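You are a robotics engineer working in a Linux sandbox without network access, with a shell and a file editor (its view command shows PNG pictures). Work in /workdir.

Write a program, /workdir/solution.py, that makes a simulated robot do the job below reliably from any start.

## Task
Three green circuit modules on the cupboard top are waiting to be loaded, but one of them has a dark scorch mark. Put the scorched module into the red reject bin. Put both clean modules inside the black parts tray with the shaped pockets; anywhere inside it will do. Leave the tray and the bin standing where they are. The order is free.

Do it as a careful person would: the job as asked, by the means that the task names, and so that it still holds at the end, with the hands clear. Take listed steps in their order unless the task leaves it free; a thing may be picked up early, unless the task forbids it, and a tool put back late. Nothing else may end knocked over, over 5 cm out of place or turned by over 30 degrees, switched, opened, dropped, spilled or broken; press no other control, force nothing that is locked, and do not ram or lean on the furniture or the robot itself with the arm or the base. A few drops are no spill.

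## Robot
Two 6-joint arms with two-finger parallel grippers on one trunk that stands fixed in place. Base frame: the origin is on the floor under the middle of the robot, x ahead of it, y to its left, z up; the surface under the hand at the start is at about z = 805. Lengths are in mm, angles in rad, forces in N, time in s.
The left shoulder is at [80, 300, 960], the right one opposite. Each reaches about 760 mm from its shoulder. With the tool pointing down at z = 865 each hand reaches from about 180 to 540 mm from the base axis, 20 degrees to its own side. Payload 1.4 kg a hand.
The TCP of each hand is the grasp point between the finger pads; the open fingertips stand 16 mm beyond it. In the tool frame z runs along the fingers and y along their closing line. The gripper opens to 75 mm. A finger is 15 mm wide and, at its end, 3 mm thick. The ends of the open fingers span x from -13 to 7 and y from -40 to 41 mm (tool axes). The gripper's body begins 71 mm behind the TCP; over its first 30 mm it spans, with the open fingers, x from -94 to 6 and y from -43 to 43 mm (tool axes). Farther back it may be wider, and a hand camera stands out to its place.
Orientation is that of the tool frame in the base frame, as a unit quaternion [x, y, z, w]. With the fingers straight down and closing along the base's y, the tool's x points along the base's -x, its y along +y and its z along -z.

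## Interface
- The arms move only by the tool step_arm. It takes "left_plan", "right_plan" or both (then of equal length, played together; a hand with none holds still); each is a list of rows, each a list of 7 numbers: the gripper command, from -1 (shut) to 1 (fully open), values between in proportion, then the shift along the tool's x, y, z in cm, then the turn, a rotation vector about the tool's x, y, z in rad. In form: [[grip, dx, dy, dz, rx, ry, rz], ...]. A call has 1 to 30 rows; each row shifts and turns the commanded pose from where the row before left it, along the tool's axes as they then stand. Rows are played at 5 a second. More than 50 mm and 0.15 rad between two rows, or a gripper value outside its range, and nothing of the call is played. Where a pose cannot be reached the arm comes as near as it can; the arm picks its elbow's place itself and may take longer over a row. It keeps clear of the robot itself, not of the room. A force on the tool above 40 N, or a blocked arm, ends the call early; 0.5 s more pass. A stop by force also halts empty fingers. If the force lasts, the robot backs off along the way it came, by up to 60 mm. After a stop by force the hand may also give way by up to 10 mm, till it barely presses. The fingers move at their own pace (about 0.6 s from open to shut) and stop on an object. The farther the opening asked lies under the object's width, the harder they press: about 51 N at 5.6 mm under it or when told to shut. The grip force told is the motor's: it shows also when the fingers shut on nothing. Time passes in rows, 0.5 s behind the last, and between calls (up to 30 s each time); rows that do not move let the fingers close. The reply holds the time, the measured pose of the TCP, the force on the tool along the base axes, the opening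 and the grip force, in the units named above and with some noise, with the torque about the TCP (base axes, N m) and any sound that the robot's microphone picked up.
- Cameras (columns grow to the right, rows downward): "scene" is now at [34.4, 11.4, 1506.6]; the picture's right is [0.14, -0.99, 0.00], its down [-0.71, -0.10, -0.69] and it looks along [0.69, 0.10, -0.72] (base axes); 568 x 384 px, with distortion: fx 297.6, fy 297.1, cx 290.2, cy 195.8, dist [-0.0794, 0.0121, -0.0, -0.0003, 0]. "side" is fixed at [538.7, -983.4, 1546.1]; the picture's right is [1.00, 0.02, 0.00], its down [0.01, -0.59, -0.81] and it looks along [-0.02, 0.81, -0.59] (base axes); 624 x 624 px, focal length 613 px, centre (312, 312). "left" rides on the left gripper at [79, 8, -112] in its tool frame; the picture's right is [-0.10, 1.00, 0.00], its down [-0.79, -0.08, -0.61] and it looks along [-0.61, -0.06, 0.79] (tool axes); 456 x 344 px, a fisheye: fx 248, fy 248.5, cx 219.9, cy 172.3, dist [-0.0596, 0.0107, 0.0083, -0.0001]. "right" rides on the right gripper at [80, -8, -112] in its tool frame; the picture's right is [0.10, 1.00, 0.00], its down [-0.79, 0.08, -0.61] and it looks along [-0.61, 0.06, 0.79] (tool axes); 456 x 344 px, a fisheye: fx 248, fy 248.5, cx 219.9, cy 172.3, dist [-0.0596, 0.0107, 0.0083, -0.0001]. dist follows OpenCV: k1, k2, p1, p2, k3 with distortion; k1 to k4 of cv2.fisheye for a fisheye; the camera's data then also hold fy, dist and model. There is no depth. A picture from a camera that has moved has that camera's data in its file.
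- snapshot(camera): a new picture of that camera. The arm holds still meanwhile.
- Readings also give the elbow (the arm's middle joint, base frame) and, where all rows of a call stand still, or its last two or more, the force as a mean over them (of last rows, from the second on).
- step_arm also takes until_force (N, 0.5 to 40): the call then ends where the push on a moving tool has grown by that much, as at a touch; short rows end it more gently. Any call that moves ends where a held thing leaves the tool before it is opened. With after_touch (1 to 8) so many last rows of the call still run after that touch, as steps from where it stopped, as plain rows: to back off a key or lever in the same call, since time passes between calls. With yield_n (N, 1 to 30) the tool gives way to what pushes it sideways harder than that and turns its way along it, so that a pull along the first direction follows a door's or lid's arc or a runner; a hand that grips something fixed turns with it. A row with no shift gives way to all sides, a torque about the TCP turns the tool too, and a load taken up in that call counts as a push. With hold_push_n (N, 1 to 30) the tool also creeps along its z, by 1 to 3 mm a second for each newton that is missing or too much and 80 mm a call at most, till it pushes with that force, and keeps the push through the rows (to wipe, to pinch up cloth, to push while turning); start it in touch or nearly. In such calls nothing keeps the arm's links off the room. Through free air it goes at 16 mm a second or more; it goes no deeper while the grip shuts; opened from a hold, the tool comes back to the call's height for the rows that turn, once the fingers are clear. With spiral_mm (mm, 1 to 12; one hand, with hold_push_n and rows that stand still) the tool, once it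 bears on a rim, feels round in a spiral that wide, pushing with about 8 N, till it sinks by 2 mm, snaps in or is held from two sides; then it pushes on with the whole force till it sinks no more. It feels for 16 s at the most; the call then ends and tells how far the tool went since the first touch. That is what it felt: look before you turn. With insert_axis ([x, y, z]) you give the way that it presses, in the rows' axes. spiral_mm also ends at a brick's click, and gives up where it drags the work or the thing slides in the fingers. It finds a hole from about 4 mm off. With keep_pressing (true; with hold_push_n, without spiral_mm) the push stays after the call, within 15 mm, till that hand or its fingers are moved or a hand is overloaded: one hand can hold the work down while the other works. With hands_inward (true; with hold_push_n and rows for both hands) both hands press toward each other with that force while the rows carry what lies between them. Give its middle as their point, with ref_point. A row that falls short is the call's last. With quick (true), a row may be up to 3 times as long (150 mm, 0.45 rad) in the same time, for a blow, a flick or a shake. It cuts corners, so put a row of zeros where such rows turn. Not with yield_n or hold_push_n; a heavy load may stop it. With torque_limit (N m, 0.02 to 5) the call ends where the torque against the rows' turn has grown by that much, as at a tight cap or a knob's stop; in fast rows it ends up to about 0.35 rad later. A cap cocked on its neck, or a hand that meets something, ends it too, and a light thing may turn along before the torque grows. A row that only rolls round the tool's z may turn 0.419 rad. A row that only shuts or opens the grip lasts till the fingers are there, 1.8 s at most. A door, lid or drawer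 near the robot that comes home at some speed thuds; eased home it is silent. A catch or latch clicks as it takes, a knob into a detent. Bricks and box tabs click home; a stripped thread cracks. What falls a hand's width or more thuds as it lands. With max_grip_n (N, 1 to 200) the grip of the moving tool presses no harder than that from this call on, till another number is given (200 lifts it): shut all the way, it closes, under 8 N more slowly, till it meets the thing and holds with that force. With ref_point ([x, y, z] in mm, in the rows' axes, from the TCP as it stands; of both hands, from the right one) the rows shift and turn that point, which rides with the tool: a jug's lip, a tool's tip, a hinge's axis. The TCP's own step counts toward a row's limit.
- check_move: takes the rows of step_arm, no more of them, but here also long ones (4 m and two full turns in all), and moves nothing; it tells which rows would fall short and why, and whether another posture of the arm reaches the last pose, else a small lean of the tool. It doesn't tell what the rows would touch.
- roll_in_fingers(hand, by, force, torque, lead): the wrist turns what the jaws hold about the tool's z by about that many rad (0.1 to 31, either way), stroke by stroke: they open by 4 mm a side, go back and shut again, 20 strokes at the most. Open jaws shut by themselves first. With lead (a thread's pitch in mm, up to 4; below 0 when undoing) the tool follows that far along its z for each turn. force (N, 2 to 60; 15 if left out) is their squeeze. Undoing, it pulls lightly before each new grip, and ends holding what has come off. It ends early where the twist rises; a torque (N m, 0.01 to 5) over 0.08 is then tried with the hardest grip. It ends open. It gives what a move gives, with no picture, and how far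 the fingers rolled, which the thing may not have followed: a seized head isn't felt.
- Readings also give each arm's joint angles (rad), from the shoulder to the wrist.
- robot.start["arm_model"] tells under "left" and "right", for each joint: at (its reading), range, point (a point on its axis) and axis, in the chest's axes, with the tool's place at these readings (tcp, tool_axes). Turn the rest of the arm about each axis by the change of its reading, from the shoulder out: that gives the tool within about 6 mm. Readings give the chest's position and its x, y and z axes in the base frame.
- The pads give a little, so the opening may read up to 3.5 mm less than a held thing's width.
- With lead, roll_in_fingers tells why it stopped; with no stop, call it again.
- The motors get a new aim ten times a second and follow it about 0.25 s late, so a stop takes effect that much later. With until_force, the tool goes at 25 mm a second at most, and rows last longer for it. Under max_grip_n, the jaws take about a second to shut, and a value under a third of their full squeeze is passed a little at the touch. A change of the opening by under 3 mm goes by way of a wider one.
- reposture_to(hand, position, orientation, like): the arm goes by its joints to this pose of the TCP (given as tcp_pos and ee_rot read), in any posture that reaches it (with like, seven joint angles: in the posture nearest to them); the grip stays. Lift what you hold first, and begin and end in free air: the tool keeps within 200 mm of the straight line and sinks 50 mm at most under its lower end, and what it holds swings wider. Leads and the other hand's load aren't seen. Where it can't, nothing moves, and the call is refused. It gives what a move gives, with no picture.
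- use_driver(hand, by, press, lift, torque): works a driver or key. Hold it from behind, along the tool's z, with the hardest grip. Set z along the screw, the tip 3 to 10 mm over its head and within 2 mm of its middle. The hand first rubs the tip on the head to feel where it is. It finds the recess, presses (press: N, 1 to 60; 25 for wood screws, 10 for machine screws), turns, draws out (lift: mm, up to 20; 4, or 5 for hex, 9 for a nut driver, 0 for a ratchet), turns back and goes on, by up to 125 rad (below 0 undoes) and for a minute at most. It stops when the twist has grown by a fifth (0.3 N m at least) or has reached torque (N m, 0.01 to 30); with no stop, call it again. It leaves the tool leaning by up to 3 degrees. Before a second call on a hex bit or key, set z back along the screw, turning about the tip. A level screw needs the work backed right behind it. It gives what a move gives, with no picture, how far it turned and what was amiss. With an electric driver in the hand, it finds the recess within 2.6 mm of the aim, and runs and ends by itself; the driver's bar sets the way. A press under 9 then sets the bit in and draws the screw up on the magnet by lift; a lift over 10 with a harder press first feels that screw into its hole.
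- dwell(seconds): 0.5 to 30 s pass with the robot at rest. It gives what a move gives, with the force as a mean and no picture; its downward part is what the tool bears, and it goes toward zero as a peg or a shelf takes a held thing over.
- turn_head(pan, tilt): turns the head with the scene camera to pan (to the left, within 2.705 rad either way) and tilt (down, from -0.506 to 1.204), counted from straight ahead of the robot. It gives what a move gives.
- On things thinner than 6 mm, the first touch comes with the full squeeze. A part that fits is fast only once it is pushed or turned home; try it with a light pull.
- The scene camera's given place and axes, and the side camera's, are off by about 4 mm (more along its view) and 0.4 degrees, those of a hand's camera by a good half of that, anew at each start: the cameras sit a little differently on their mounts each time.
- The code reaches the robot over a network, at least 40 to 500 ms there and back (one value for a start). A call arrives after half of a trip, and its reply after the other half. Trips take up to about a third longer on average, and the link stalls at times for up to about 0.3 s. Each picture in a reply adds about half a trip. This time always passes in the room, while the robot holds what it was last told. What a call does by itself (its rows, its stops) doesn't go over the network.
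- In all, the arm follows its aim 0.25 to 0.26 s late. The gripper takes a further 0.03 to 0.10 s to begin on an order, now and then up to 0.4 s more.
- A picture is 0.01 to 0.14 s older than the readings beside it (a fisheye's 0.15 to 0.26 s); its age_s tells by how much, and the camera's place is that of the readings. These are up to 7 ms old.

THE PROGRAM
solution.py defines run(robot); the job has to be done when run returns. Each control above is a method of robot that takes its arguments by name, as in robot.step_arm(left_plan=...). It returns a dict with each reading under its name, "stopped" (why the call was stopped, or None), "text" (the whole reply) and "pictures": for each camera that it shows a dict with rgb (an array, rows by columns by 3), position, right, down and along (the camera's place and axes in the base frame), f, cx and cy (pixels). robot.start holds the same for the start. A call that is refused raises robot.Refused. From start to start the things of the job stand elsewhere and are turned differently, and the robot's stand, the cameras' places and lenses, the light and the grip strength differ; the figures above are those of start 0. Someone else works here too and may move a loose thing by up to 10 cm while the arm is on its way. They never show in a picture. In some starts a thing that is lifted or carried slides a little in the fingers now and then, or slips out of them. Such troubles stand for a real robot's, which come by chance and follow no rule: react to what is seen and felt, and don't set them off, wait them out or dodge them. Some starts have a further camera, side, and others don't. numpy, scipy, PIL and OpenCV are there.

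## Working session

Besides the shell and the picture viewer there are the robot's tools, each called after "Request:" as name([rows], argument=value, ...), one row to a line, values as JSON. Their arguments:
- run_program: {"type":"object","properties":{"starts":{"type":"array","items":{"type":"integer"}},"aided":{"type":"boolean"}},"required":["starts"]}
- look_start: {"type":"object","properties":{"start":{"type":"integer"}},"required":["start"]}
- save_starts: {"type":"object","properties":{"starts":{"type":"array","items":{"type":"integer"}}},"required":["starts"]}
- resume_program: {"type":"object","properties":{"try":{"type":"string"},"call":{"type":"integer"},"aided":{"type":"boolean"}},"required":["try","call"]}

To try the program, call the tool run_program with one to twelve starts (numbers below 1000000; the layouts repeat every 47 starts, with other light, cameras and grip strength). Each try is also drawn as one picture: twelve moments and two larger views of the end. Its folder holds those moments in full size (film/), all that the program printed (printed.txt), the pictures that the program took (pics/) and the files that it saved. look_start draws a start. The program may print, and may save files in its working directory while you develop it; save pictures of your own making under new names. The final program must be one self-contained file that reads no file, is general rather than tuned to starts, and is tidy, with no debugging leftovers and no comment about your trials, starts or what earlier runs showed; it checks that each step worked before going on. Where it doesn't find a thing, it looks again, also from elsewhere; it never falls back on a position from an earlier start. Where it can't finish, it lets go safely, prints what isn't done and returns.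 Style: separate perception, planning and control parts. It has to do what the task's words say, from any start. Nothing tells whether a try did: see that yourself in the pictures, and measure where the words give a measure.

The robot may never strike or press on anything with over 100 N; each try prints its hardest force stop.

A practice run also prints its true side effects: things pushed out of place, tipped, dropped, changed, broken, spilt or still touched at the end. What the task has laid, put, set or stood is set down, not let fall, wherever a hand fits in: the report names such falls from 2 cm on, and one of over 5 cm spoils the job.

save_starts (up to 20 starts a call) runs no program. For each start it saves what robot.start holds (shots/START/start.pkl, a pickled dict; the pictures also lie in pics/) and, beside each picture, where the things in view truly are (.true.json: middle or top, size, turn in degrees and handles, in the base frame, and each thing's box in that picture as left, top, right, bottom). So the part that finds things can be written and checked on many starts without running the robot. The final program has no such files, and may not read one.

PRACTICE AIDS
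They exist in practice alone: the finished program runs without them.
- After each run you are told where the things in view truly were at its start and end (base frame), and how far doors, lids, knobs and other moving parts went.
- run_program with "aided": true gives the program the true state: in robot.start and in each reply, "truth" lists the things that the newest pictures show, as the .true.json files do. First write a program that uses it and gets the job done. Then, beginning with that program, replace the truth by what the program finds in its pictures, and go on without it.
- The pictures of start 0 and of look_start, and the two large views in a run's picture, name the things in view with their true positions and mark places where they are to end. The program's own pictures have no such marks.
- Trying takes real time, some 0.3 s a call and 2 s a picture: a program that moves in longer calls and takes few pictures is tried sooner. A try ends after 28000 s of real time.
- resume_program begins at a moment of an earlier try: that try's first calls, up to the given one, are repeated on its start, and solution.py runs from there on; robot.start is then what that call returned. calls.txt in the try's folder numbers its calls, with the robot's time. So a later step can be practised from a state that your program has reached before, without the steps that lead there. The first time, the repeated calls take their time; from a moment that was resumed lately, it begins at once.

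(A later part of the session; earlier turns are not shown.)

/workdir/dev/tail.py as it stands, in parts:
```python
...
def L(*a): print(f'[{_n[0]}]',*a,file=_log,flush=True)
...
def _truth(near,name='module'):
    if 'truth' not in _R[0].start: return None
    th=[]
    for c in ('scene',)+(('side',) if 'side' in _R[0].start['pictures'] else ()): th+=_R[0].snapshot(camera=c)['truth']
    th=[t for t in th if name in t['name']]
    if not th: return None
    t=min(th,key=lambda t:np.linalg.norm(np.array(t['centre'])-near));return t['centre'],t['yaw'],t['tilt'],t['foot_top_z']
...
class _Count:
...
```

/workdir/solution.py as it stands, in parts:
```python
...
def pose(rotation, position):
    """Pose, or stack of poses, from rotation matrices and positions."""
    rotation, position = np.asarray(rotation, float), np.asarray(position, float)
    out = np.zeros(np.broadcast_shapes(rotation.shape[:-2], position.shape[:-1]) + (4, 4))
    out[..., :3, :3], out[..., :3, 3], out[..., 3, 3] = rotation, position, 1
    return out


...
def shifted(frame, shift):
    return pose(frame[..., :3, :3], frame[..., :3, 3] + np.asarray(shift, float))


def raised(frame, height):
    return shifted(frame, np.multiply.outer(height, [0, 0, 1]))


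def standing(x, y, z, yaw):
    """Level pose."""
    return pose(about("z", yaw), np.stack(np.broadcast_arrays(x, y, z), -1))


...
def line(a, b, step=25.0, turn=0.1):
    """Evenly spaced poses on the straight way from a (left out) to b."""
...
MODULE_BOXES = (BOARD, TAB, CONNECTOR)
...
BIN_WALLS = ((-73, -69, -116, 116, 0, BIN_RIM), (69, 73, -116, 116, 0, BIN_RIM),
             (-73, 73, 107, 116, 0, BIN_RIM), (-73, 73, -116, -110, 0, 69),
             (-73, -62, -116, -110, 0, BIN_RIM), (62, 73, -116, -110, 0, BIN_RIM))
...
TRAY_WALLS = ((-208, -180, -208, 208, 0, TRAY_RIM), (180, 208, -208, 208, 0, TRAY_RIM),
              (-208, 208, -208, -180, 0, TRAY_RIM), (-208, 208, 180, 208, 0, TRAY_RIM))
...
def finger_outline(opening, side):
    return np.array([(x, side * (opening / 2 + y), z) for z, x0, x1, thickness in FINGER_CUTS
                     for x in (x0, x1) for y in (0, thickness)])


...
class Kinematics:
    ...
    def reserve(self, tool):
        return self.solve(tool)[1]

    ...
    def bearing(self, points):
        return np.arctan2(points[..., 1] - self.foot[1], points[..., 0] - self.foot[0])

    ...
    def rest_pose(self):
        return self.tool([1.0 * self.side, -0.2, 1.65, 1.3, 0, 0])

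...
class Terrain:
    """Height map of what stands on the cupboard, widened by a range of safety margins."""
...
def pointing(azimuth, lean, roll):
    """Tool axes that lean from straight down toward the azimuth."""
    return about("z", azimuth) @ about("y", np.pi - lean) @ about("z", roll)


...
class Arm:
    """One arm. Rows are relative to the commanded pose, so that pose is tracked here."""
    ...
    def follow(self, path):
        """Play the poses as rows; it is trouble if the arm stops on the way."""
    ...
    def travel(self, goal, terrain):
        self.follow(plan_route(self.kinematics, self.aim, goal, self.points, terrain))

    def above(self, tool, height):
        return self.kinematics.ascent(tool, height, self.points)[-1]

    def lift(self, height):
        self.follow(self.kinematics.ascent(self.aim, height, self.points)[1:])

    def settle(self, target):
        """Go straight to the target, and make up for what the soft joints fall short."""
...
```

View /workdir/view/a.png

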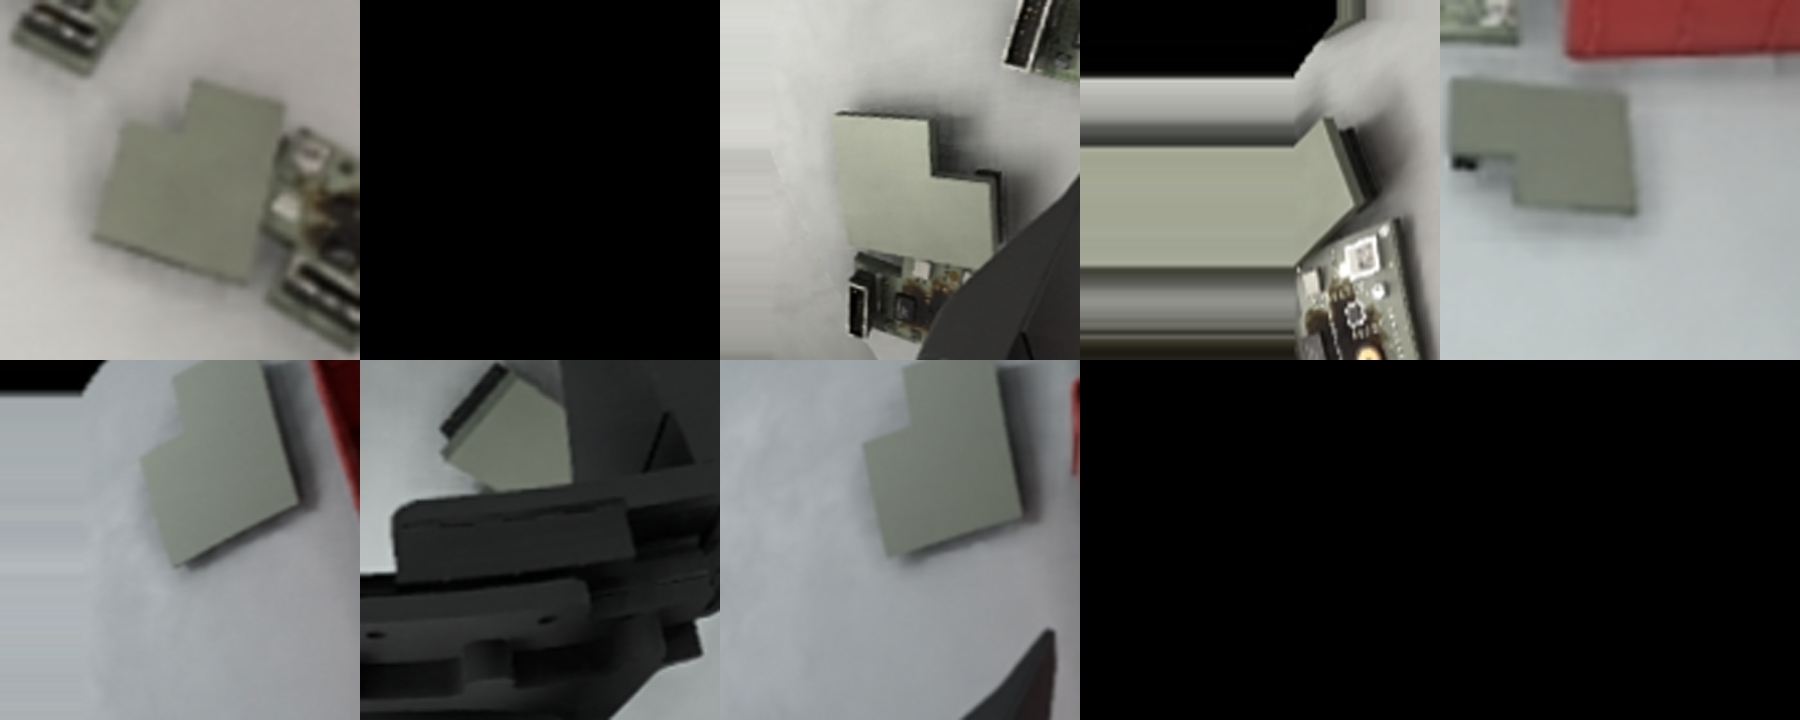

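```bash
cd /workdir && cat > dev/x9.py <<'E'
def run(robot):
    _R[0]=robot=_Count(robot);arm=Arm(robot,'left');k=arm.kinematics;arm.opening=0;arm.command=k.rest_pose();k.shift=np.array([0,3,-8.])
    tips=np.concatenate([finger_outline(0,s)[:4] for s in (-1,1)]);c=np.array([654,-3,820.])
    ter=Terrain([(standing(659,-186,805,.04),BIN_WALLS),(standing(515,367,805,1.2),TRAY_WALLS),(standing(410,3,805,.2),MODULE_BOXES),(standing(654,-3,805,-1.6),MODULE_BOXES)])
    for lean,roll,out in ((.72,0,0),(.9,1.57,0),(.9,-1.57,0),(1.0,1.57,68),(.6,0,0),(.6,1.57,0),(.6,0,66),(.2,0,0)):
        b=k.bearing(c);u=np.array([np.cos(b),np.sin(b),0]);ax=pointing(b,lean,roll);lo=tips[(tips@ax[2]).argmin()]
        T=pose(ax,np.r_[c[:2],807 if out else 817]+out*u-ax@lo)
        if c[0]<540: break
        arm.travel(arm.above(T,40),ter);arm.settle(arm.above(T,6));arm.follow(line(arm.aim,raised(arm.aim,-30),5))
        arm.follow(line(arm.aim,shifted(arm.aim,-(65 if out else 40)*u),8));arm.lift(70);t=_truth(c);L('TEST',lean,roll,out,'res',k.reserve(T),t[0]-c,t[1]);c=np.array(t[0])
E
cat src/*.py dev/tail.py dev/x9.py > solution.py
```

```text
(no output)
```

Request:
resume_program(try="016_start21", call=8, aided=true)

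```text
start 21: the program crashed; ended at 68 s after 24 calls; force stops 0; side effects: none; picture: runs/020_start21/film.png
truly, at the start (base frame, mm): scorched control module middle [433.0, -142.0, 820.0], turned 177.0 degrees; red reject bin middle [660.0, -184.0, 867.0], turned 3.0 degrees; control module middle [412.0, 5.0, 820.0], turned 13.0 degrees; high parts tray middle [517.0, 371.0, 847.0], turned 69.0 degrees; control module middle [658.0, -2.0, 820.0], turned -92.0 degrees
truly, at the end (base frame, mm): scorched control module middle [433.0, -142.0, 820.0], turned 177.0 degrees; red reject bin middle [660.0, -184.0, 867.0], turned 3.0 degrees; control module middle [412.0, 5.0, 820.0], turned 13.0 degrees; high parts tray middle [516.0, 371.0, 847.0], turned 69.0 degrees; control module middle [650.0, 8.0, 820.0], turned -94.0 degrees
Traceback (most recent call last):
  File "solution.py", line 1566, in run
    arm.follow(line(arm.aim,shifted(arm.aim,-(65 if out else 40)*u),8));arm.lift(70);t=_truth(c);L('TEST',lean,roll,out,'res',k.reserve(T),t[0]-c,t[1]);c=np.array(t[0])
    ~~~~~~~~~~^^^^^^^^^^^^^^^^^^^^^^^^^^^^^^^^^^^^^^^^^^^^^^^^^^^^^^^^^
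  File "solution.py", line 1504, in g
    try: r=f(*a,**k)
           ~^^^^^^^^
  File "solution.py", line 1165, in follow
    raise Trouble(f"the {self.name} arm stopped: {self.reading['stopped']}")
<run_path>.Trouble: the left arm stopped: stopped in row 5 (left hand): the arm was blocked (hand on something outside); the commanded pose is now the measured one
```

```bash
cd /workdir && grep TEST runs/020_start21/log.txt
```

```text
[10] TEST 0.72 0 0 res -11.52299483115985 [-6.  7.  0.] -93.0
[17] TEST 0.9 1.57 0 res 52.42334033680864 [2. 4. 0.] -94.0
```

```bash
cd /workdir && ls && wc -l src/*.py && cat src/a_head.py src/b_shapes.py
```

```text
build.sh
dev
pics
runs
shots
solution.py
src
start0
view
  116 src/a_head.py
   82 src/b_shapes.py
  413 src/c_perception.py
  451 src/d_planning.py
  261 src/e_control.py
  159 src/f_job.py
 1482 total
"""Sort three circuit modules: the scorched one into the red bin, the clean ones into the tray.

Lengths are in mm and angles in rad. A pose is a 4x4 matrix, in the base frame unless
stated otherwise. The parts of the file: geometry, shapes, perception, planning, control
and the job itself.
"""
from collections import Counter
from contextlib import suppress
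from dataclasses import dataclass, replace
from itertools import chain, product

import cv2
import numpy as np
from scipy.optimize import minimize
from scipy.spatial import ConvexHull
from scipy.spatial.transform import Rotation

# ======================================================================================
# Geometry
# ======================================================================================


def pose(rotation, position):
    """Pose, or stack of poses, from rotation matrices and positions."""
    rotation, position = np.asarray(rotation, float), np.asarray(position, float)
    out = np.zeros(np.broadcast_shapes(rotation.shape[:-2], position.shape[:-1]) + (4, 4))
    out[..., :3, :3], out[..., :3, 3], out[..., 3, 3] = rotation, position, 1
    return out


def about(axis, angle):
    """Rotation matrices about the axis 'x', 'y' or 'z'."""
    i = "xyz".index(axis)
    j, k = (i + 1) % 3, (i + 2) % 3
    out = np.zeros(np.shape(angle) + (3, 3))
    out[..., i, i] = 1
    out[..., j, j] = out[..., k, k] = np.cos(angle)
    out[..., k, j], out[..., j, k] = np.sin(angle), -np.sin(angle)
    return out


def from_vector(vector):
    return Rotation.from_rotvec(vector).as_matrix()


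def to_vector(rotation):
    return Rotation.from_matrix(rotation).as_rotvec()


def inverse(frame):
    return np.linalg.inv(frame)


def apply(frame, points):
    """Points given in a frame (or in each of a stack of frames), seen from outside it."""
    origin = frame[:3, 3] if frame.ndim == 2 else frame[..., None, :3, 3]
    return np.asarray(points, float) @ np.swapaxes(frame[..., :3, :3], -1, -2) + origin


def shifted(frame, shift):
    return pose(frame[..., :3, :3], frame[..., :3, 3] + np.asarray(shift, float))


def raised(frame, height):
    return shifted(frame, np.multiply.outer(height, [0, 0, 1]))


def standing(x, y, z, yaw):
    """Level pose."""
    return pose(about("z", yaw), np.stack(np.broadcast_arrays(x, y, z), -1))


def yaw_of(frame):
    return np.arctan2(frame[..., 1, 0] - frame[..., 0, 1], frame[..., 0, 0] + frame[..., 1, 1])


def gap(a, b):
    """Distance and angle between two poses."""
    step = inverse(a) @ b
    return np.linalg.norm(step[:3, 3]), np.linalg.norm(to_vector(step[:3, :3]))


def line(a, b, step=25.0, turn=0.1):
    """Evenly spaced poses on the straight way from a (left out) to b."""
    distance, angle = gap(a, b)
    count = int(max(1, np.ceil(distance / step), np.ceil(angle / turn)))
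    share = np.arange(1, count + 1)[:, None] / count
    spin = from_vector(share * to_vector(b[:3, :3] @ a[:3, :3].T))
    return pose(spin @ a[:3, :3], a[:3, 3] + share * (b[:3, 3] - a[:3, 3]))


def rectangle(x0, x1, y0, y1):
    return np.array([(x0, y0), (x1, y0), (x1, y1), (x0, y1)], float)


def disc(x, y, radius):
    angle = np.linspace(0, 2 * np.pi, 12, endpoint=False)
    return np.stack([x + radius * np.cos(angle), y + radius * np.sin(angle)], -1)


def prism(outline, *heights):
    """Corners of an outline repeated at each of the heights."""
    return np.array([(x, y, z) for z in heights for x, y in outline], float)


def box_corners(box):
    return prism(rectangle(*box[:4]), *box[4:])


def along_edges(corners, spacing=16.0):
    """Points all round a closed polygon."""
    return np.concatenate([
        np.linspace(a, b, int(np.ceil(np.linalg.norm(b - a) / spacing)), endpoint=False)
        for a, b in zip(corners, np.roll(corners, -1, 0))])


# ======================================================================================
# Shapes. Each thing's frame lies in the middle of its foot; a box is x0, x1, y0, y1, z0, z1.
# ======================================================================================

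TABLE_Z = 805.0

# A module is an L-shaped board, too wide for the gripper except at the tab with the connector.
BOARD_TOP = 10.0
BOARD, TAB = (-43, 43, -56, 18, 0, BOARD_TOP), (-43, 11, 18, 56, 0, BOARD_TOP)
CONNECTOR = (-39.5, 7.8, 36.3, 52.7, BOARD_TOP, 29.7)
MODULE_BOXES = (BOARD, TAB, CONNECTOR)
MODULE_POINTS = np.concatenate([along_edges(prism(rectangle(*box[:4]), z))
                                for box in MODULE_BOXES for z in box[4:]])
MODULE_MIDDLE = np.array([-4.0, -3.0, 7.0])

TABLE_COLOUR, TRAY_COLOUR = (185, 187, 190), (48, 50, 56)
GREEN, EDGE = (150, 163, 135), (80, 90, 72)
BLACK, GREY, WHITE = (35, 35, 36), (85, 87, 92), (232, 232, 228)
COPPER, GOLD, SINGED, CHARRED = (145, 72, 30), (130, 105, 45), (100, 82, 55), (50, 46, 45)

RESISTOR_ROWS = (((-36, -46.4), (-8.6, -46.4), 7), ((-19.8, -3.8), (-4.5, -3.8), 4),
                 ((22.6, -14.1), (38, -14.1), 4), ((-9.6, -28.2), (-9.6, -38.4), 3),
                 ((14.5, -20.2), (14.5, -30.3), 3), ((14.5, 5.1), (14.5, 0.1), 2))
# Outline, foot height, top height, top colour, side colour; in the order of drawing.
SCORCH_MARK = (
    [(disc(x, y, r), 10, 10, SINGED, SINGED)
     for x, y, r in ((-12, -19, 19), (-14, 1, 16), (1, 7, 11), (11, -14, 11))]
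    + [(disc(x, y, r), 10, 10, CHARRED, CHARRED)
       for x, y, r in ((-11, -17, 15), (-12, -1, 13), (5, -14, 8))])
CLEAN_PADS = [(disc(x, y, 4), 10, 10, GOLD, GOLD) for x, y in ((-18.8, -11.8), (9.5, 8.3))]
COMPONENTS = (
    [(disc(x, y, 2.7), 10, 10, GREY, GREY) for x, y in ((-39, -52), (39, -52), (39, 13), (6, 31))]
    + [(disc(x, y, 4), 10, 10, GOLD, GOLD) for x, y in ((-35.3, -10.8), (26.7, -19.7))]
    + [(rectangle(x - 1.3, x + 1.3, y - 0.9, y + 0.9), 10, 10, BLACK, BLACK)
       for first, last, count in RESISTOR_ROWS for x, y in np.linspace(first, last, count)]
    + [(rectangle(-3, 6, -26.7, -17.7), 10, 11, BLACK, BLACK),
       (rectangle(-23, -0.5, 4.5, 20.3), 10, 13, BLACK, BLACK),
       (rectangle(-19, -5, 10, 17), 13, 13, GREY, GREY),
       (rectangle(19.6, 33.6, -3.8, 8.3), 10, 14, WHITE, GREEN),
       (rectangle(18.2, 38.2, -46.8, -24.8), 10, 14.5, GREY, GREY),
       (rectangle(20.4, 36.0, -45.0, -26.6), 14.5, 14.5, WHITE, WHITE),
       (rectangle(22.5, 34.0, -43.0, -33.5), 14.5, 14.5, (150, 150, 148), WHITE),
       (disc(-26.2, -26.2, 10), 10, 14.5, BLACK, BLACK),
       (disc(-26.2, -26.2, 7.6), 15, 15, COPPER, COPPER)]
    + [(disc(x, y, 4.3), 10, 16, GREY, BLACK) for x, y in ((-32, 22.5), (-33, 2.3), (8, -43.5))]
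    + [(rectangle(-40, 8.3, 32.5, 36.3), 10, 11, (200, 200, 198), GREY),
       (rectangle(*CONNECTOR[:4]), *CONNECTOR[4:], WHITE, BLACK),
       (rectangle(-37.2, 5.5, 38.4, 50.6), 29.7, 29.7, (25, 24, 20), BLACK)])
# Bare board inside the scorch mark, and bare board away from it.
MARK_SPOTS = prism([(-13, 0), (-8, -9), (-13, -8), (-3, -11), (5, -13), (-20, 0)], BOARD_TOP)
PLAIN_SPOTS = prism([(25, -9), (34, -9), (20, 13), (-20, -52), (-5, -52), (12, -36)], BOARD_TOP)
INNER_SPOTS = prism([(-30, -43), (30, -43), (30, 5), (-30, 5), (0, -19), (-28, 43), (-4, 43)],
                    BOARD_TOP)

BIN_FLOOR, BIN_RIM = 4.0, 125.0
BIN_WALLS = ((-73, -69, -116, 116, 0, BIN_RIM), (69, 73, -116, 116, 0, BIN_RIM),
             (-73, 73, 107, 116, 0, BIN_RIM), (-73, 73, -116, -110, 0, 69),
             (-73, -62, -116, -110, 0, BIN_RIM), (62, 73, -116, -110, 0, BIN_RIM))
BIN_BOTTOM = (-73, 73, -116, 116, 0, BIN_FLOOR)
BIN_INSIDE = np.array([69.0, 108.0])

# The tray is so nearly square that its walls are given room for either quarter turn.
TRAY_DECK, TRAY_RIM, TRAY_INSIDE, TRAY_OUTSIDE = 66.0, 84.0, 180.0, 208.0
TRAY_BODY = (-200, 200, -190, 190, 0, TRAY_DECK)
TRAY_WALLS = ((-208, -180, -208, 208, 0, TRAY_RIM), (180, 208, -208, 208, 0, TRAY_RIM),
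              (-208, 208, -208, -180, 0, TRAY_RIM), (-208, 208, 180, 208, 0, TRAY_RIM))
TRAY_OUTLINE = np.concatenate([disc(x, y, 22) for x, y in rectangle(-188, 188, -178, 178)])

FULL_OPENING = 75.0
HAND_CAMERA = (80, 0, -112)
CLEAR_SIGHT = np.array([-0.28, 0, 0.96])     # where that camera sees past the fingers
PALM = (-94, 9, -60, 60, -130, -64)
# Cuts through a finger in the tool frame: z, least x, greatest x, thickness.
FINGER_CUTS = ((16, -7, 7, 3), (2, -15, 7, 4), (-12, -23, 7, 6), (-26, -33, 7, 10),
               (-40, -47, 7, 16), (-54, -68, 7, 22), (-68, -92, 7, 24))


def finger_outline(opening, side):
    return np.array([(x, side * (opening / 2 + y), z) for z, x0, x1, thickness in FINGER_CUTS
                     for x in (x0, x1) for y in (0, thickness)])
```

```bash
cd /workdir && cat src/c_perception.py
```

```text
# ======================================================================================
# Perception
# ======================================================================================

ALL_TURNS = np.radians(np.arange(0, 360, 10))
LEVEL = about("z", ALL_TURNS)
TIPPED = np.array([about("z", side) @ about("y", tilt) @ about("z", yaw)
                   for tilt, sides in ((0.3, ALL_TURNS[::6]), (0.7, ALL_TURNS[::3]))
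                   for side in sides for yaw in np.radians(np.arange(0, 360, 15))])
# How far a pose may lie from where it is expected, along and about its three axes.
LEVEL_SLACK = (30, 30, 0.1, 0.001, 0.001, 0.4)
TIPPED_SLACK = (30, 30, 4, 0.1, 0.1, 0.4)
HAND_SLACK = (30, 30, 20, 0.05, 0.05, 0.4)
LOOSE_SLACK = (30, 30, 30, 0.3, 0.3, 0.4)
GRIP_SLACK = (4, 1, 4, 0.005, 0.08, 0.005)
SURE_MATCH, FAIR_MATCH, FAINT_MATCH = 0.7, 0.55, 0.3
SCORCH_SHADE = 0.62


def fill(image, points, colour):
    """Paint the convex hull of points given in (fractional) pixels."""
    hull = cv2.convexHull(np.round(np.clip(points, -4000, 4000) * 16).astype(np.int32))
    cv2.fillConvexPoly(image, hull, colour, cv2.LINE_8, 4)


def blur(image, sigma):
    return cv2.GaussianBlur(image, (0, 0), max(sigma, 0.3))


class View:
    """A picture with its camera, and a mask of the pixels that the robot does not hide."""

    def __init__(self, picture):
        self.rgb = np.asarray(picture["rgb"], np.float32)
        axes = np.array([picture["right"], picture["down"], picture["along"]], float).T
        self.pose = pose(axes, picture["position"])
        self.focal = np.array([picture["f"], picture.get("fy", picture["f"])], float)
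        self.centre = np.array([picture["cx"], picture["cy"]], float) - 0.5
        self.dist = np.array(picture.get("dist", np.zeros(5)), float)
        self.fisheye = picture.get("model") == "fisheye"
        self.free = np.ones(self.rgb.shape[:2], np.uint8)
        if self.fisheye:
            row, column = np.indices(self.free.shape)
            radius = np.hypot(column - self.centre[0], row - self.centre[1])
            self.free[radius > self.focal[0]] = 0

    def project(self, points):
        x, y, z = np.moveaxis((points - self.pose[:3, 3]) @ self.pose[:3, :3], -1, 0)
        radius = np.hypot(x, y) + 1e-9
        if self.fisheye:
            angle = np.minimum(np.arctan2(radius, z), 1.7)
            bent = angle * np.polyval([*self.dist[::-1], 1], angle ** 2)
        else:
            slope = np.minimum(radius / np.maximum(z, 1), 3)
            bent = slope * np.polyval([*self.dist[[4, 1, 0]], 1], slope ** 2)
        return np.stack([x, y], -1) * (bent / radius)[..., None] * self.focal + self.centre

    def hide(self, solids, border):
        """Mask out convex solids (given by their corners) with a border in pixels."""
        for corners in solids:
            fill(self.free, self.project(corners), 0)
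        self.free = cv2.erode(self.free, np.ones((2 * border + 1,) * 2, np.uint8))

    def sample(self, points):
        """Colour at a 2-D array of points in space, and whether each is in free sight."""
        where = self.project(points).astype(np.float32)
        colour = cv2.remap(self.rgb, where, None, cv2.INTER_LINEAR,
                           borderMode=cv2.BORDER_REPLICATE)
        return colour, cv2.remap(self.free, where, None, cv2.INTER_NEAREST) > 0

    def eye_in(self, frame):
        return apply(inverse(frame), self.pose[:3, 3])

    def pixel_size_at(self, frame):
        return np.linalg.norm(self.eye_in(frame)) / self.focal[0]


@dataclass(eq=False)
class Module:
    pose: np.ndarray
    match: float      # correlation of the picture with the drawn module
    seen: float       # share of the module in free sight
    shade: float      # brightness where a scorch mark would be, relative to the bare board
    scorched: bool

    @property
    def on_table(self):
        """Whether it lies flat on the cupboard top."""
        return np.abs(apply(self.pose, INNER_SPOTS)[:, 2] - TABLE_Z - BOARD_TOP).max() < 2


def flat_grid(half, cell):
    """Square grid of points in the plane z = 0."""
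    ticks = np.arange(-int(half / cell), int(half / cell) + 1) * cell
    x, y = np.meshgrid(ticks, ticks)
    return np.stack([x, y, np.zeros(x.shape)], -1)


def draw_module(frame, eye, scorched, grid, backdrop):
    """A module as seen from the eye, cast onto a flat grid: its colour, height and cover.

    The module's frame and the eye are given in the frame of the grid.
    """
    fine = 4
    scale, size = fine / (grid[0, 1, 0] - grid[0, 0, 0]), fine * len(grid)
    canvas = np.empty((size, size, 4), np.uint8)
    cv2.rectangle(canvas, (0, 0), (size, size), (*backdrop, 0), -1)

    def paint(outline, foot, top, colour):
        ray = apply(frame, prism(outline, foot, top)) - eye
        shadow = eye - ray * eye[2] / np.minimum(ray[:, 2:], -1)
        fill(canvas, shadow[:, :2] * scale + (size - 1) / 2, (*colour, 4 * (foot + top)))

    for foot, colour in ((0, EDGE), (BOARD_TOP, GREEN)):
        for box in (BOARD, TAB):
            paint(rectangle(*box[:4]), foot, BOARD_TOP, colour)
    for outline, foot, top, colour, side in (SCORCH_MARK if scorched else CLEAN_PADS) + COMPONENTS:
        if top > foot:
            paint(outline, foot, top, side)
        paint(outline, top, top, colour)
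    small = cv2.resize(canvas, grid.shape[:2], interpolation=cv2.INTER_AREA).astype(np.float32)
    return small[..., :3].copy(), np.maximum(small[..., 3] / 8, BOARD_TOP / 2), small[..., 3] > 0


def widened(mask, cells):
    kernel = np.ones((2 * abs(int(cells)) + 1,) * 2, np.uint8)
    return (cv2.dilate if cells > 0 else cv2.erode)(mask.astype(np.uint8), kernel) > 0


def detail(image, mask, sigma):
    """Contrast of the masked part of an image at one scale, free of shading and colour cast."""
    mask = mask.astype(np.float32)
    fine, broad = (blur(image * mask[..., None], s) / (blur(mask, s)[..., None] + 1e-6) + 8
                   for s in (sigma, 3 + 2.5 * sigma))
    return np.log(fine / broad)


def search_module(view, spot, radius, attitudes, backdrop=TABLE_COLOUR, cell=3.0):
    """Best pose of a module that rests within the radius of a spot, in one of the attitudes."""
    plane = raised(pose(np.eye(3), spot), BOARD_TOP)
    image, free = view.sample(apply(plane, flat_grid(90 + radius, cell / 2)))
    image, free = blur(image, 1.0)[::2, ::2], free[::2, ::2].astype(np.float32)
    image = detail(image, free, 0.7).mean(-1) * free
    grid, best = flat_grid(90, cell), (-np.inf, None)

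    def sweep(a, b):
        return cv2.matchTemplate(a, b, cv2.TM_CCORR)

    for axes, scorched in product(attitudes, (False, True)):
        frame = pose(axes, -BOARD_TOP * axes[:, 2])
        colour, _, cover = draw_module(frame, view.eye_in(plane), scorched, grid, backdrop)
        mask = widened(cover, 1).astype(np.float32)
        drawn = detail(colour, np.ones_like(mask), 0.9).mean(-1) * mask
        power = np.maximum(sweep(free, drawn ** 2), 0.5 * (drawn ** 2).sum() + 1e-6)
        score = sweep(image, drawn) / np.sqrt(power * (sweep(image ** 2, mask).clip(0) + 1))
        _, top, _, at = cv2.minMaxLoc(score)
        if top > best[0]:
            x, y = (np.array(at) - (len(score) - 1) / 2) * cell
            best = (top, shifted(plane @ frame, (x, y, 0)))
    ray = best[1][:3, 3] - view.pose[:3, 3]
    return shifted(best[1], ray * (spot[2] - apply(best[1], MODULE_POINTS)[:, 2].min()) / ray[2])


def shade_of(view, frame):
    """Brightness at the place of the scorch mark relative to the bare board."""
    colour, free = view.sample(apply(frame, np.stack([MARK_SPOTS, PLAIN_SPOTS])))
    mark, plain = (np.median(c[f] if f.any() else c) for c, f in zip(colour[..., 1], free))
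    return float(mark / max(plain, 1))


def compare_module(view, frame, scorched, sigma, backdrop):
    """Compare the picture with a module drawn at a pose, both blurred by sigma.

    Returns the correlation, the share in sight, and the normal equations for a better pose.
    """
    middle, pixel = np.array([0, 0, BOARD_TOP]), view.pixel_size_at(frame)
    eye = view.eye_in(frame)
    screen = pose(Rotation.align_vectors([eye - middle], [[0, 0, 1]])[0].as_matrix(), middle)
    cell = max(np.clip(0.7 * pixel, 0.8, 1.6), sigma / 2)
    grid, distance = flat_grid(85, cell), np.linalg.norm(eye - middle)
    drawn, height, cover = draw_module(inverse(screen), np.array([0, 0, distance]), scorched,
                                       grid, backdrop or GREEN)
    image, free = view.sample(apply(frame @ screen, grid))
    used = widened(cover, 2 + sigma / cell if backdrop else -1) & free
    if eye[2] < 2 * BOARD_TOP or used.sum() <= 0.15 * cover.sum():
        return 0.0, 0.0, np.zeros((6, 6)), np.zeros(6)

    drawn = detail(blur(drawn, 0.6 * pixel / cell), used, sigma / cell)
    image = detail(image, used, sigma / cell)
    power = np.mean(drawn[used] ** 2) + 1e-6
    image *= np.sqrt(power / (np.mean(image[used] ** 2) + 1e-6))
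    error = image - drawn
    weight = 1 / (1 + blur((error ** 2).mean(-1) * used, 1.5)[used] / (0.6 * sigma * power))

    slope_y, slope_x = (g[used] for g in np.gradient((drawn + image) / 2, cell, axis=(0, 1)))
    slope_z = (slope_x * grid[used][:, :1] + slope_y * grid[used][:, 1:2]) / distance
    ray = apply(screen, grid[used]) - eye
    depth = np.clip((height[used] - eye[2]) / np.minimum(ray[:, 2], -1), 0.6, 1.6)[:, None]
    slope = np.stack([slope_x, slope_y, slope_z], -1) @ screen[:3, :3].T / depth[..., None]
    lever = (eye + ray * depth)[:, None]
    jacobian = -np.concatenate([slope, np.cross(lever, slope)], -1).reshape(-1, 6)
    trusted = jacobian.T * np.repeat(weight, 3) * (cell / np.hypot(sigma, pixel)) ** 2 / (5 * power)
    match = np.mean(image[used] * drawn[used]) / power
    return match, free[cover].mean(), trusted @ jacobian, trusted @ error[used].ravel()


def align_module(view, start, slack, scorched=None, backdrop=TABLE_COLOUR, pivot=np.eye(4)):
    """Refine a module's pose, from coarse to fine, till its drawing lies on the picture.

    The slack counts in the axes of the pivot, which is a pose in the module's frame.
    The backdrop is the colour round the module, if that is known.
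    """
    axes, lever = pivot[:3, :3].T, np.cross(pivot[:3, 3], np.eye(3))
    to_pivot = np.block([[axes, axes @ lever], [np.zeros((3, 3)), axes]])
    frame = start
    for sigma, tilt in ((4, 0.1), (2, 0.6), (1, 1)):     # only fine detail tells the tilt
        stiffness = to_pivot.T / np.multiply(slack, (1, 1, 1, tilt, tilt, 1)) ** 2
        marked = shade_of(view, frame) < SCORCH_SHADE if scorched is None else scorched
        for _ in range(8):
            match, seen, normal, gradient = compare_module(view, frame, marked, sigma, backdrop)
            moved = inverse(start @ pivot) @ frame @ pivot
            pull = stiffness @ np.r_[moved[:3, 3], to_vector(moved[:3, :3])]
            step = np.linalg.solve(normal + stiffness @ to_pivot, gradient - pull)
            frame = frame @ pose(from_vector(step[3:]), step[:3])
            if np.linalg.norm(step * [1, 1, 1, 40, 40, 40]) < 0.1 * sigma:
                break
    return Module(frame, float(match), float(seen), shade_of(view, frame), marked)


def within(frame, half_size, points):
    """Whether the points lie over a rectangle round the frame's origin."""
    return (np.abs(apply(inverse(frame), points)[..., :2]) < half_size).all(-1)


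def table_colour(view):
    """The colour that the cupboard top has in the picture."""
    x, y = np.meshgrid(np.arange(400, 750, 10.0), np.arange(-450, 450, 10.0))
    colour, free = view.sample(np.stack([x, y, np.full(x.shape, TABLE_Z)], -1))
    return np.maximum(np.percentile(colour[free] if free.any() else view.rgb[0], 75, axis=0), 1)


def green_spots(view, height, count, region, cell=4.0):
    """The places of a region that look most like a circuit board, the likeliest first."""
    x, y = np.meshgrid(np.arange(180, 980, cell), np.arange(-800, 800, cell))
    points = np.stack([x, y, np.full(x.shape, height + BOARD_TOP)], -1)
    image, free = view.sample(points)
    red, green, blue = np.moveaxis(image / table_colour(view), -1, 0)
    tint = ((green - blue - np.maximum(red - green, 0) / 2).clip(0) * free).astype(np.float32)
    score = (blur(tint, 18 / cell) - blur(tint, 60 / cell)) * region(points)
    spots = []
    for _ in range(count):
        at = np.unravel_index(score.argmax(), score.shape)
        if score[at] < 0.012:
            break
        spots.append(np.array([x[at], y[at], height]))
        score[np.hypot(x - x[at], y - y[at]) < 70] = 0
    return spots


def cast(frame, eye, points, height):
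    """Where the lines of sight to the points cross a height, as x and y in a frame."""
    eye, points = apply(inverse(frame), eye), apply(inverse(frame), points)
    return (eye + (points - eye) * (height - eye[2]) / (points - eye)[..., 2:])[..., :2]


def covers(module, eye, points):
    """Whether a module lies on the line of sight to any of the points."""
    x, y = cast(module.pose, eye, points, BOARD_TOP).T
    return any(((x0 < x) & (x < x1) & (y0 < y) & (y < y1)).any()
               for x0, x1, y0, y1, _, _ in (BOARD, TAB))


def distinct(modules, eye):
    """The best matched modules, three at most, less those in the place of a better one."""
    kept = []
    for module in sorted(modules, key=lambda module: -module.match):
        if not any(covers(other, eye, apply(module.pose, INNER_SPOTS)) for other in kept):
            kept.append(module)
    return kept[:3]


def find_modules(view, tray, known, count):
    """The known modules and those that a picture shows on the cupboard top or on the tray.

    Tipped ones are only searched for while fewer than the count have been found.
    """
    eye, found = view.pose[:3, 3], list(known)

    def over_tray(points):
        return np.abs(cast(tray, eye, points, TRAY_RIM)).max(-1) < TRAY_OUTSIDE

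    spots = (green_spots(view, TABLE_Z, 6, lambda points: ~over_tray(points))
             + green_spots(view, TABLE_Z + TRAY_DECK, 4, over_tray))
    for attitudes, spot in product((LEVEL, TIPPED), spots):
        settled = known if attitudes is LEVEL else found
        if len(settled) >= count or any(covers(module, eye, [spot]) for module in settled):
            continue
        backdrop = TABLE_COLOUR if spot[2] == TABLE_Z else TRAY_COLOUR
        slack = LEVEL_SLACK if attitudes is LEVEL and spot[2] == TABLE_Z else TIPPED_SLACK
        start = search_module(view, spot, 42, attitudes, backdrop)
        module = align_module(view, start, slack, backdrop=backdrop)
        if module.match > SURE_MATCH and module.seen > 0.6:
            found = distinct([*found, module], eye)
    return found


def label(modules):
    """Only one of the three modules is scorched: the darkest."""
    darkest = min(modules, key=lambda module: module.shade, default=None)
    return [replace(module, scorched=module is darkest
                    and (len(modules) == 3 or module.shade < SCORCH_SHADE)) for module in modules]


def find_in_fingers(view, tool, held, scorched):
    """A module that was held at a pose in the tool frame, and may have slid or swung since."""
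    def fit(start):
        eye = view.eye_in(tool @ start)
        edge_on = eye[2] < 0.42 * np.linalg.norm(eye)
        slack = np.multiply(GRIP_SLACK, 0.05 if edge_on else 1)
        return align_module(view, tool @ start, slack, scorched, None, inverse(start))

    module = fit(held)
    if module.match > SURE_MATCH:
        return module
    starts = [pose(about("y", turn), (x, 0, 10 + z)) @ shifted(held, (0, 0, -10))
              for x, z, turn in product((-10, -5, 0, 5, 10), (-4, 0, 4, 8), (-0.25, 0, 0.25))]
    starts.sort(key=lambda start: -compare_module(view, tool @ start, scorched, 2, None)[0])
    other = max(map(fit, starts[:3]), key=lambda module: module.match)
    return other if other.match > module.match + 0.08 else module


def bin_holds_module(view, frame, cell=4.0):
    """Whether a good patch of what is seen through the bin's open top is not red."""
    x, y = np.meshgrid(*(np.arange(6 - half, half - 6, cell) for half in BIN_INSIDE))
    points = apply(frame, np.stack([x, y, np.full(x.shape, 30)], -1))
    colour, free = view.sample(points)
    through_top = (np.abs(cast(frame, view.pose[:3, 3], points, BIN_RIM)) < BIN_INSIDE).all(-1)
    covered = free & through_top & (colour[..., 1] > 0.6 * colour[..., 0])
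    return bool(covered.sum() * cell ** 2 > 1200)


class Silhouette:
    """Finds a level thing by how its convex solids cover the pixels that look like it."""

    FINE = 2

    def __init__(self, view, likeness, solids, turns):
        self.view, self.solids, self.turns = view, solids, turns
        self.likeness = cv2.resize((likeness.clip(-1, 1) * view.free).astype(np.float32), None,
                                   fx=self.FINE, fy=self.FINE, interpolation=cv2.INTER_LINEAR)

    def pixels(self, points):
        return ((self.view.project(points) + 0.5) * self.FINE - 0.5).astype(np.float32)

    def cover(self, frame):
        mask = np.zeros(self.likeness.shape, np.uint8)
        for solid in self.solids:
            fill(mask, self.pixels(apply(frame, solid)), 1)
        return mask.view(bool)

    def overlap(self, frame):
        """How well the thing at that pose agrees with the picture, from 0 to 1."""
        inside = self.cover(frame)
        around = widened(inside, 8 * self.FINE) & ~inside
        hits = (self.likeness[inside] > 0).sum()
        misses = (self.likeness[inside] < 0).sum() + (self.likeness[around] > 0).sum()
        return hits / max(hits + misses, 0.5 * inside.sum(), 1)

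    def refine(self, frame, step, calls):
        """The best pose near the given one, with its score."""
        def frame_of(values):
            return standing(values[0], values[1], TABLE_Z, values[2] / 100)

        values = np.r_[frame[:2, 3], 100 * yaw_of(frame)]
        options = {"initial_simplex": np.vstack([values, values + step * np.eye(3)]),
                   "maxfev": calls, "xatol": 0.2}
        result = minimize(lambda v: -self.likeness[self.cover(frame_of(v))].sum(), values,
                          method="Nelder-Mead", options=options)
        return frame_of(result.x), -result.fun

    def find(self):
        corners, cell = np.concatenate(self.solids), 10.0
        size = int(np.ptp(corners[:, :2], axis=0).mean() / cell)
        x, y = np.meshgrid(np.arange(290, 1050, cell), np.arange(-900, 900, cell))
        points = np.stack([x, y, np.full(x.shape, TABLE_Z + 65)], -1)
        plan = cv2.remap(self.likeness, self.pixels(points), None, cv2.INTER_LINEAR)
        inner, outer = (cv2.blur(plan, (n, n), borderType=cv2.BORDER_CONSTANT)
                        for n in (size, size + 14))
        at = np.unravel_index((inner - 0.6 * outer).argmax(), plan.shape)
        rough = [self.refine(standing(x[at], y[at], TABLE_Z, yaw), 25, 70) for yaw in self.turns]
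        rough.sort(key=lambda fit: -fit[1])
        return max((self.refine(frame, 6, 90) for frame, _ in rough[:3]), key=lambda fit: fit[1])[0]

    def track(self, frame):
        """The same pose, unless the picture shows the thing clearly elsewhere."""
        now = self.refine(frame, 40, 120)[0]
        moved = gap(frame, now)[0] > 12 and self.overlap(now) > self.overlap(frame) + 0.08
        return now if moved else frame


def bin_in(view):
    red, green, blue = np.moveaxis(view.rgb / table_colour(view), -1, 0)
    redness = (red - np.maximum(green, blue)) / (red + 0.1)
    solids = [box_corners(box) for box in (*BIN_WALLS, BIN_BOTTOM)]
    return Silhouette(view, (redness - 0.24) / 0.16, solids, ALL_TURNS[::3])


def tray_in(view):
    darkness = (0.55 - (view.rgb / table_colour(view)).max(-1)) / 0.15
    solids = [box_corners(TRAY_BODY), prism(TRAY_OUTLINE, TRAY_DECK, TRAY_RIM)]
    return Silhouette(view, darkness, solids, ALL_TURNS[:18:3])
```

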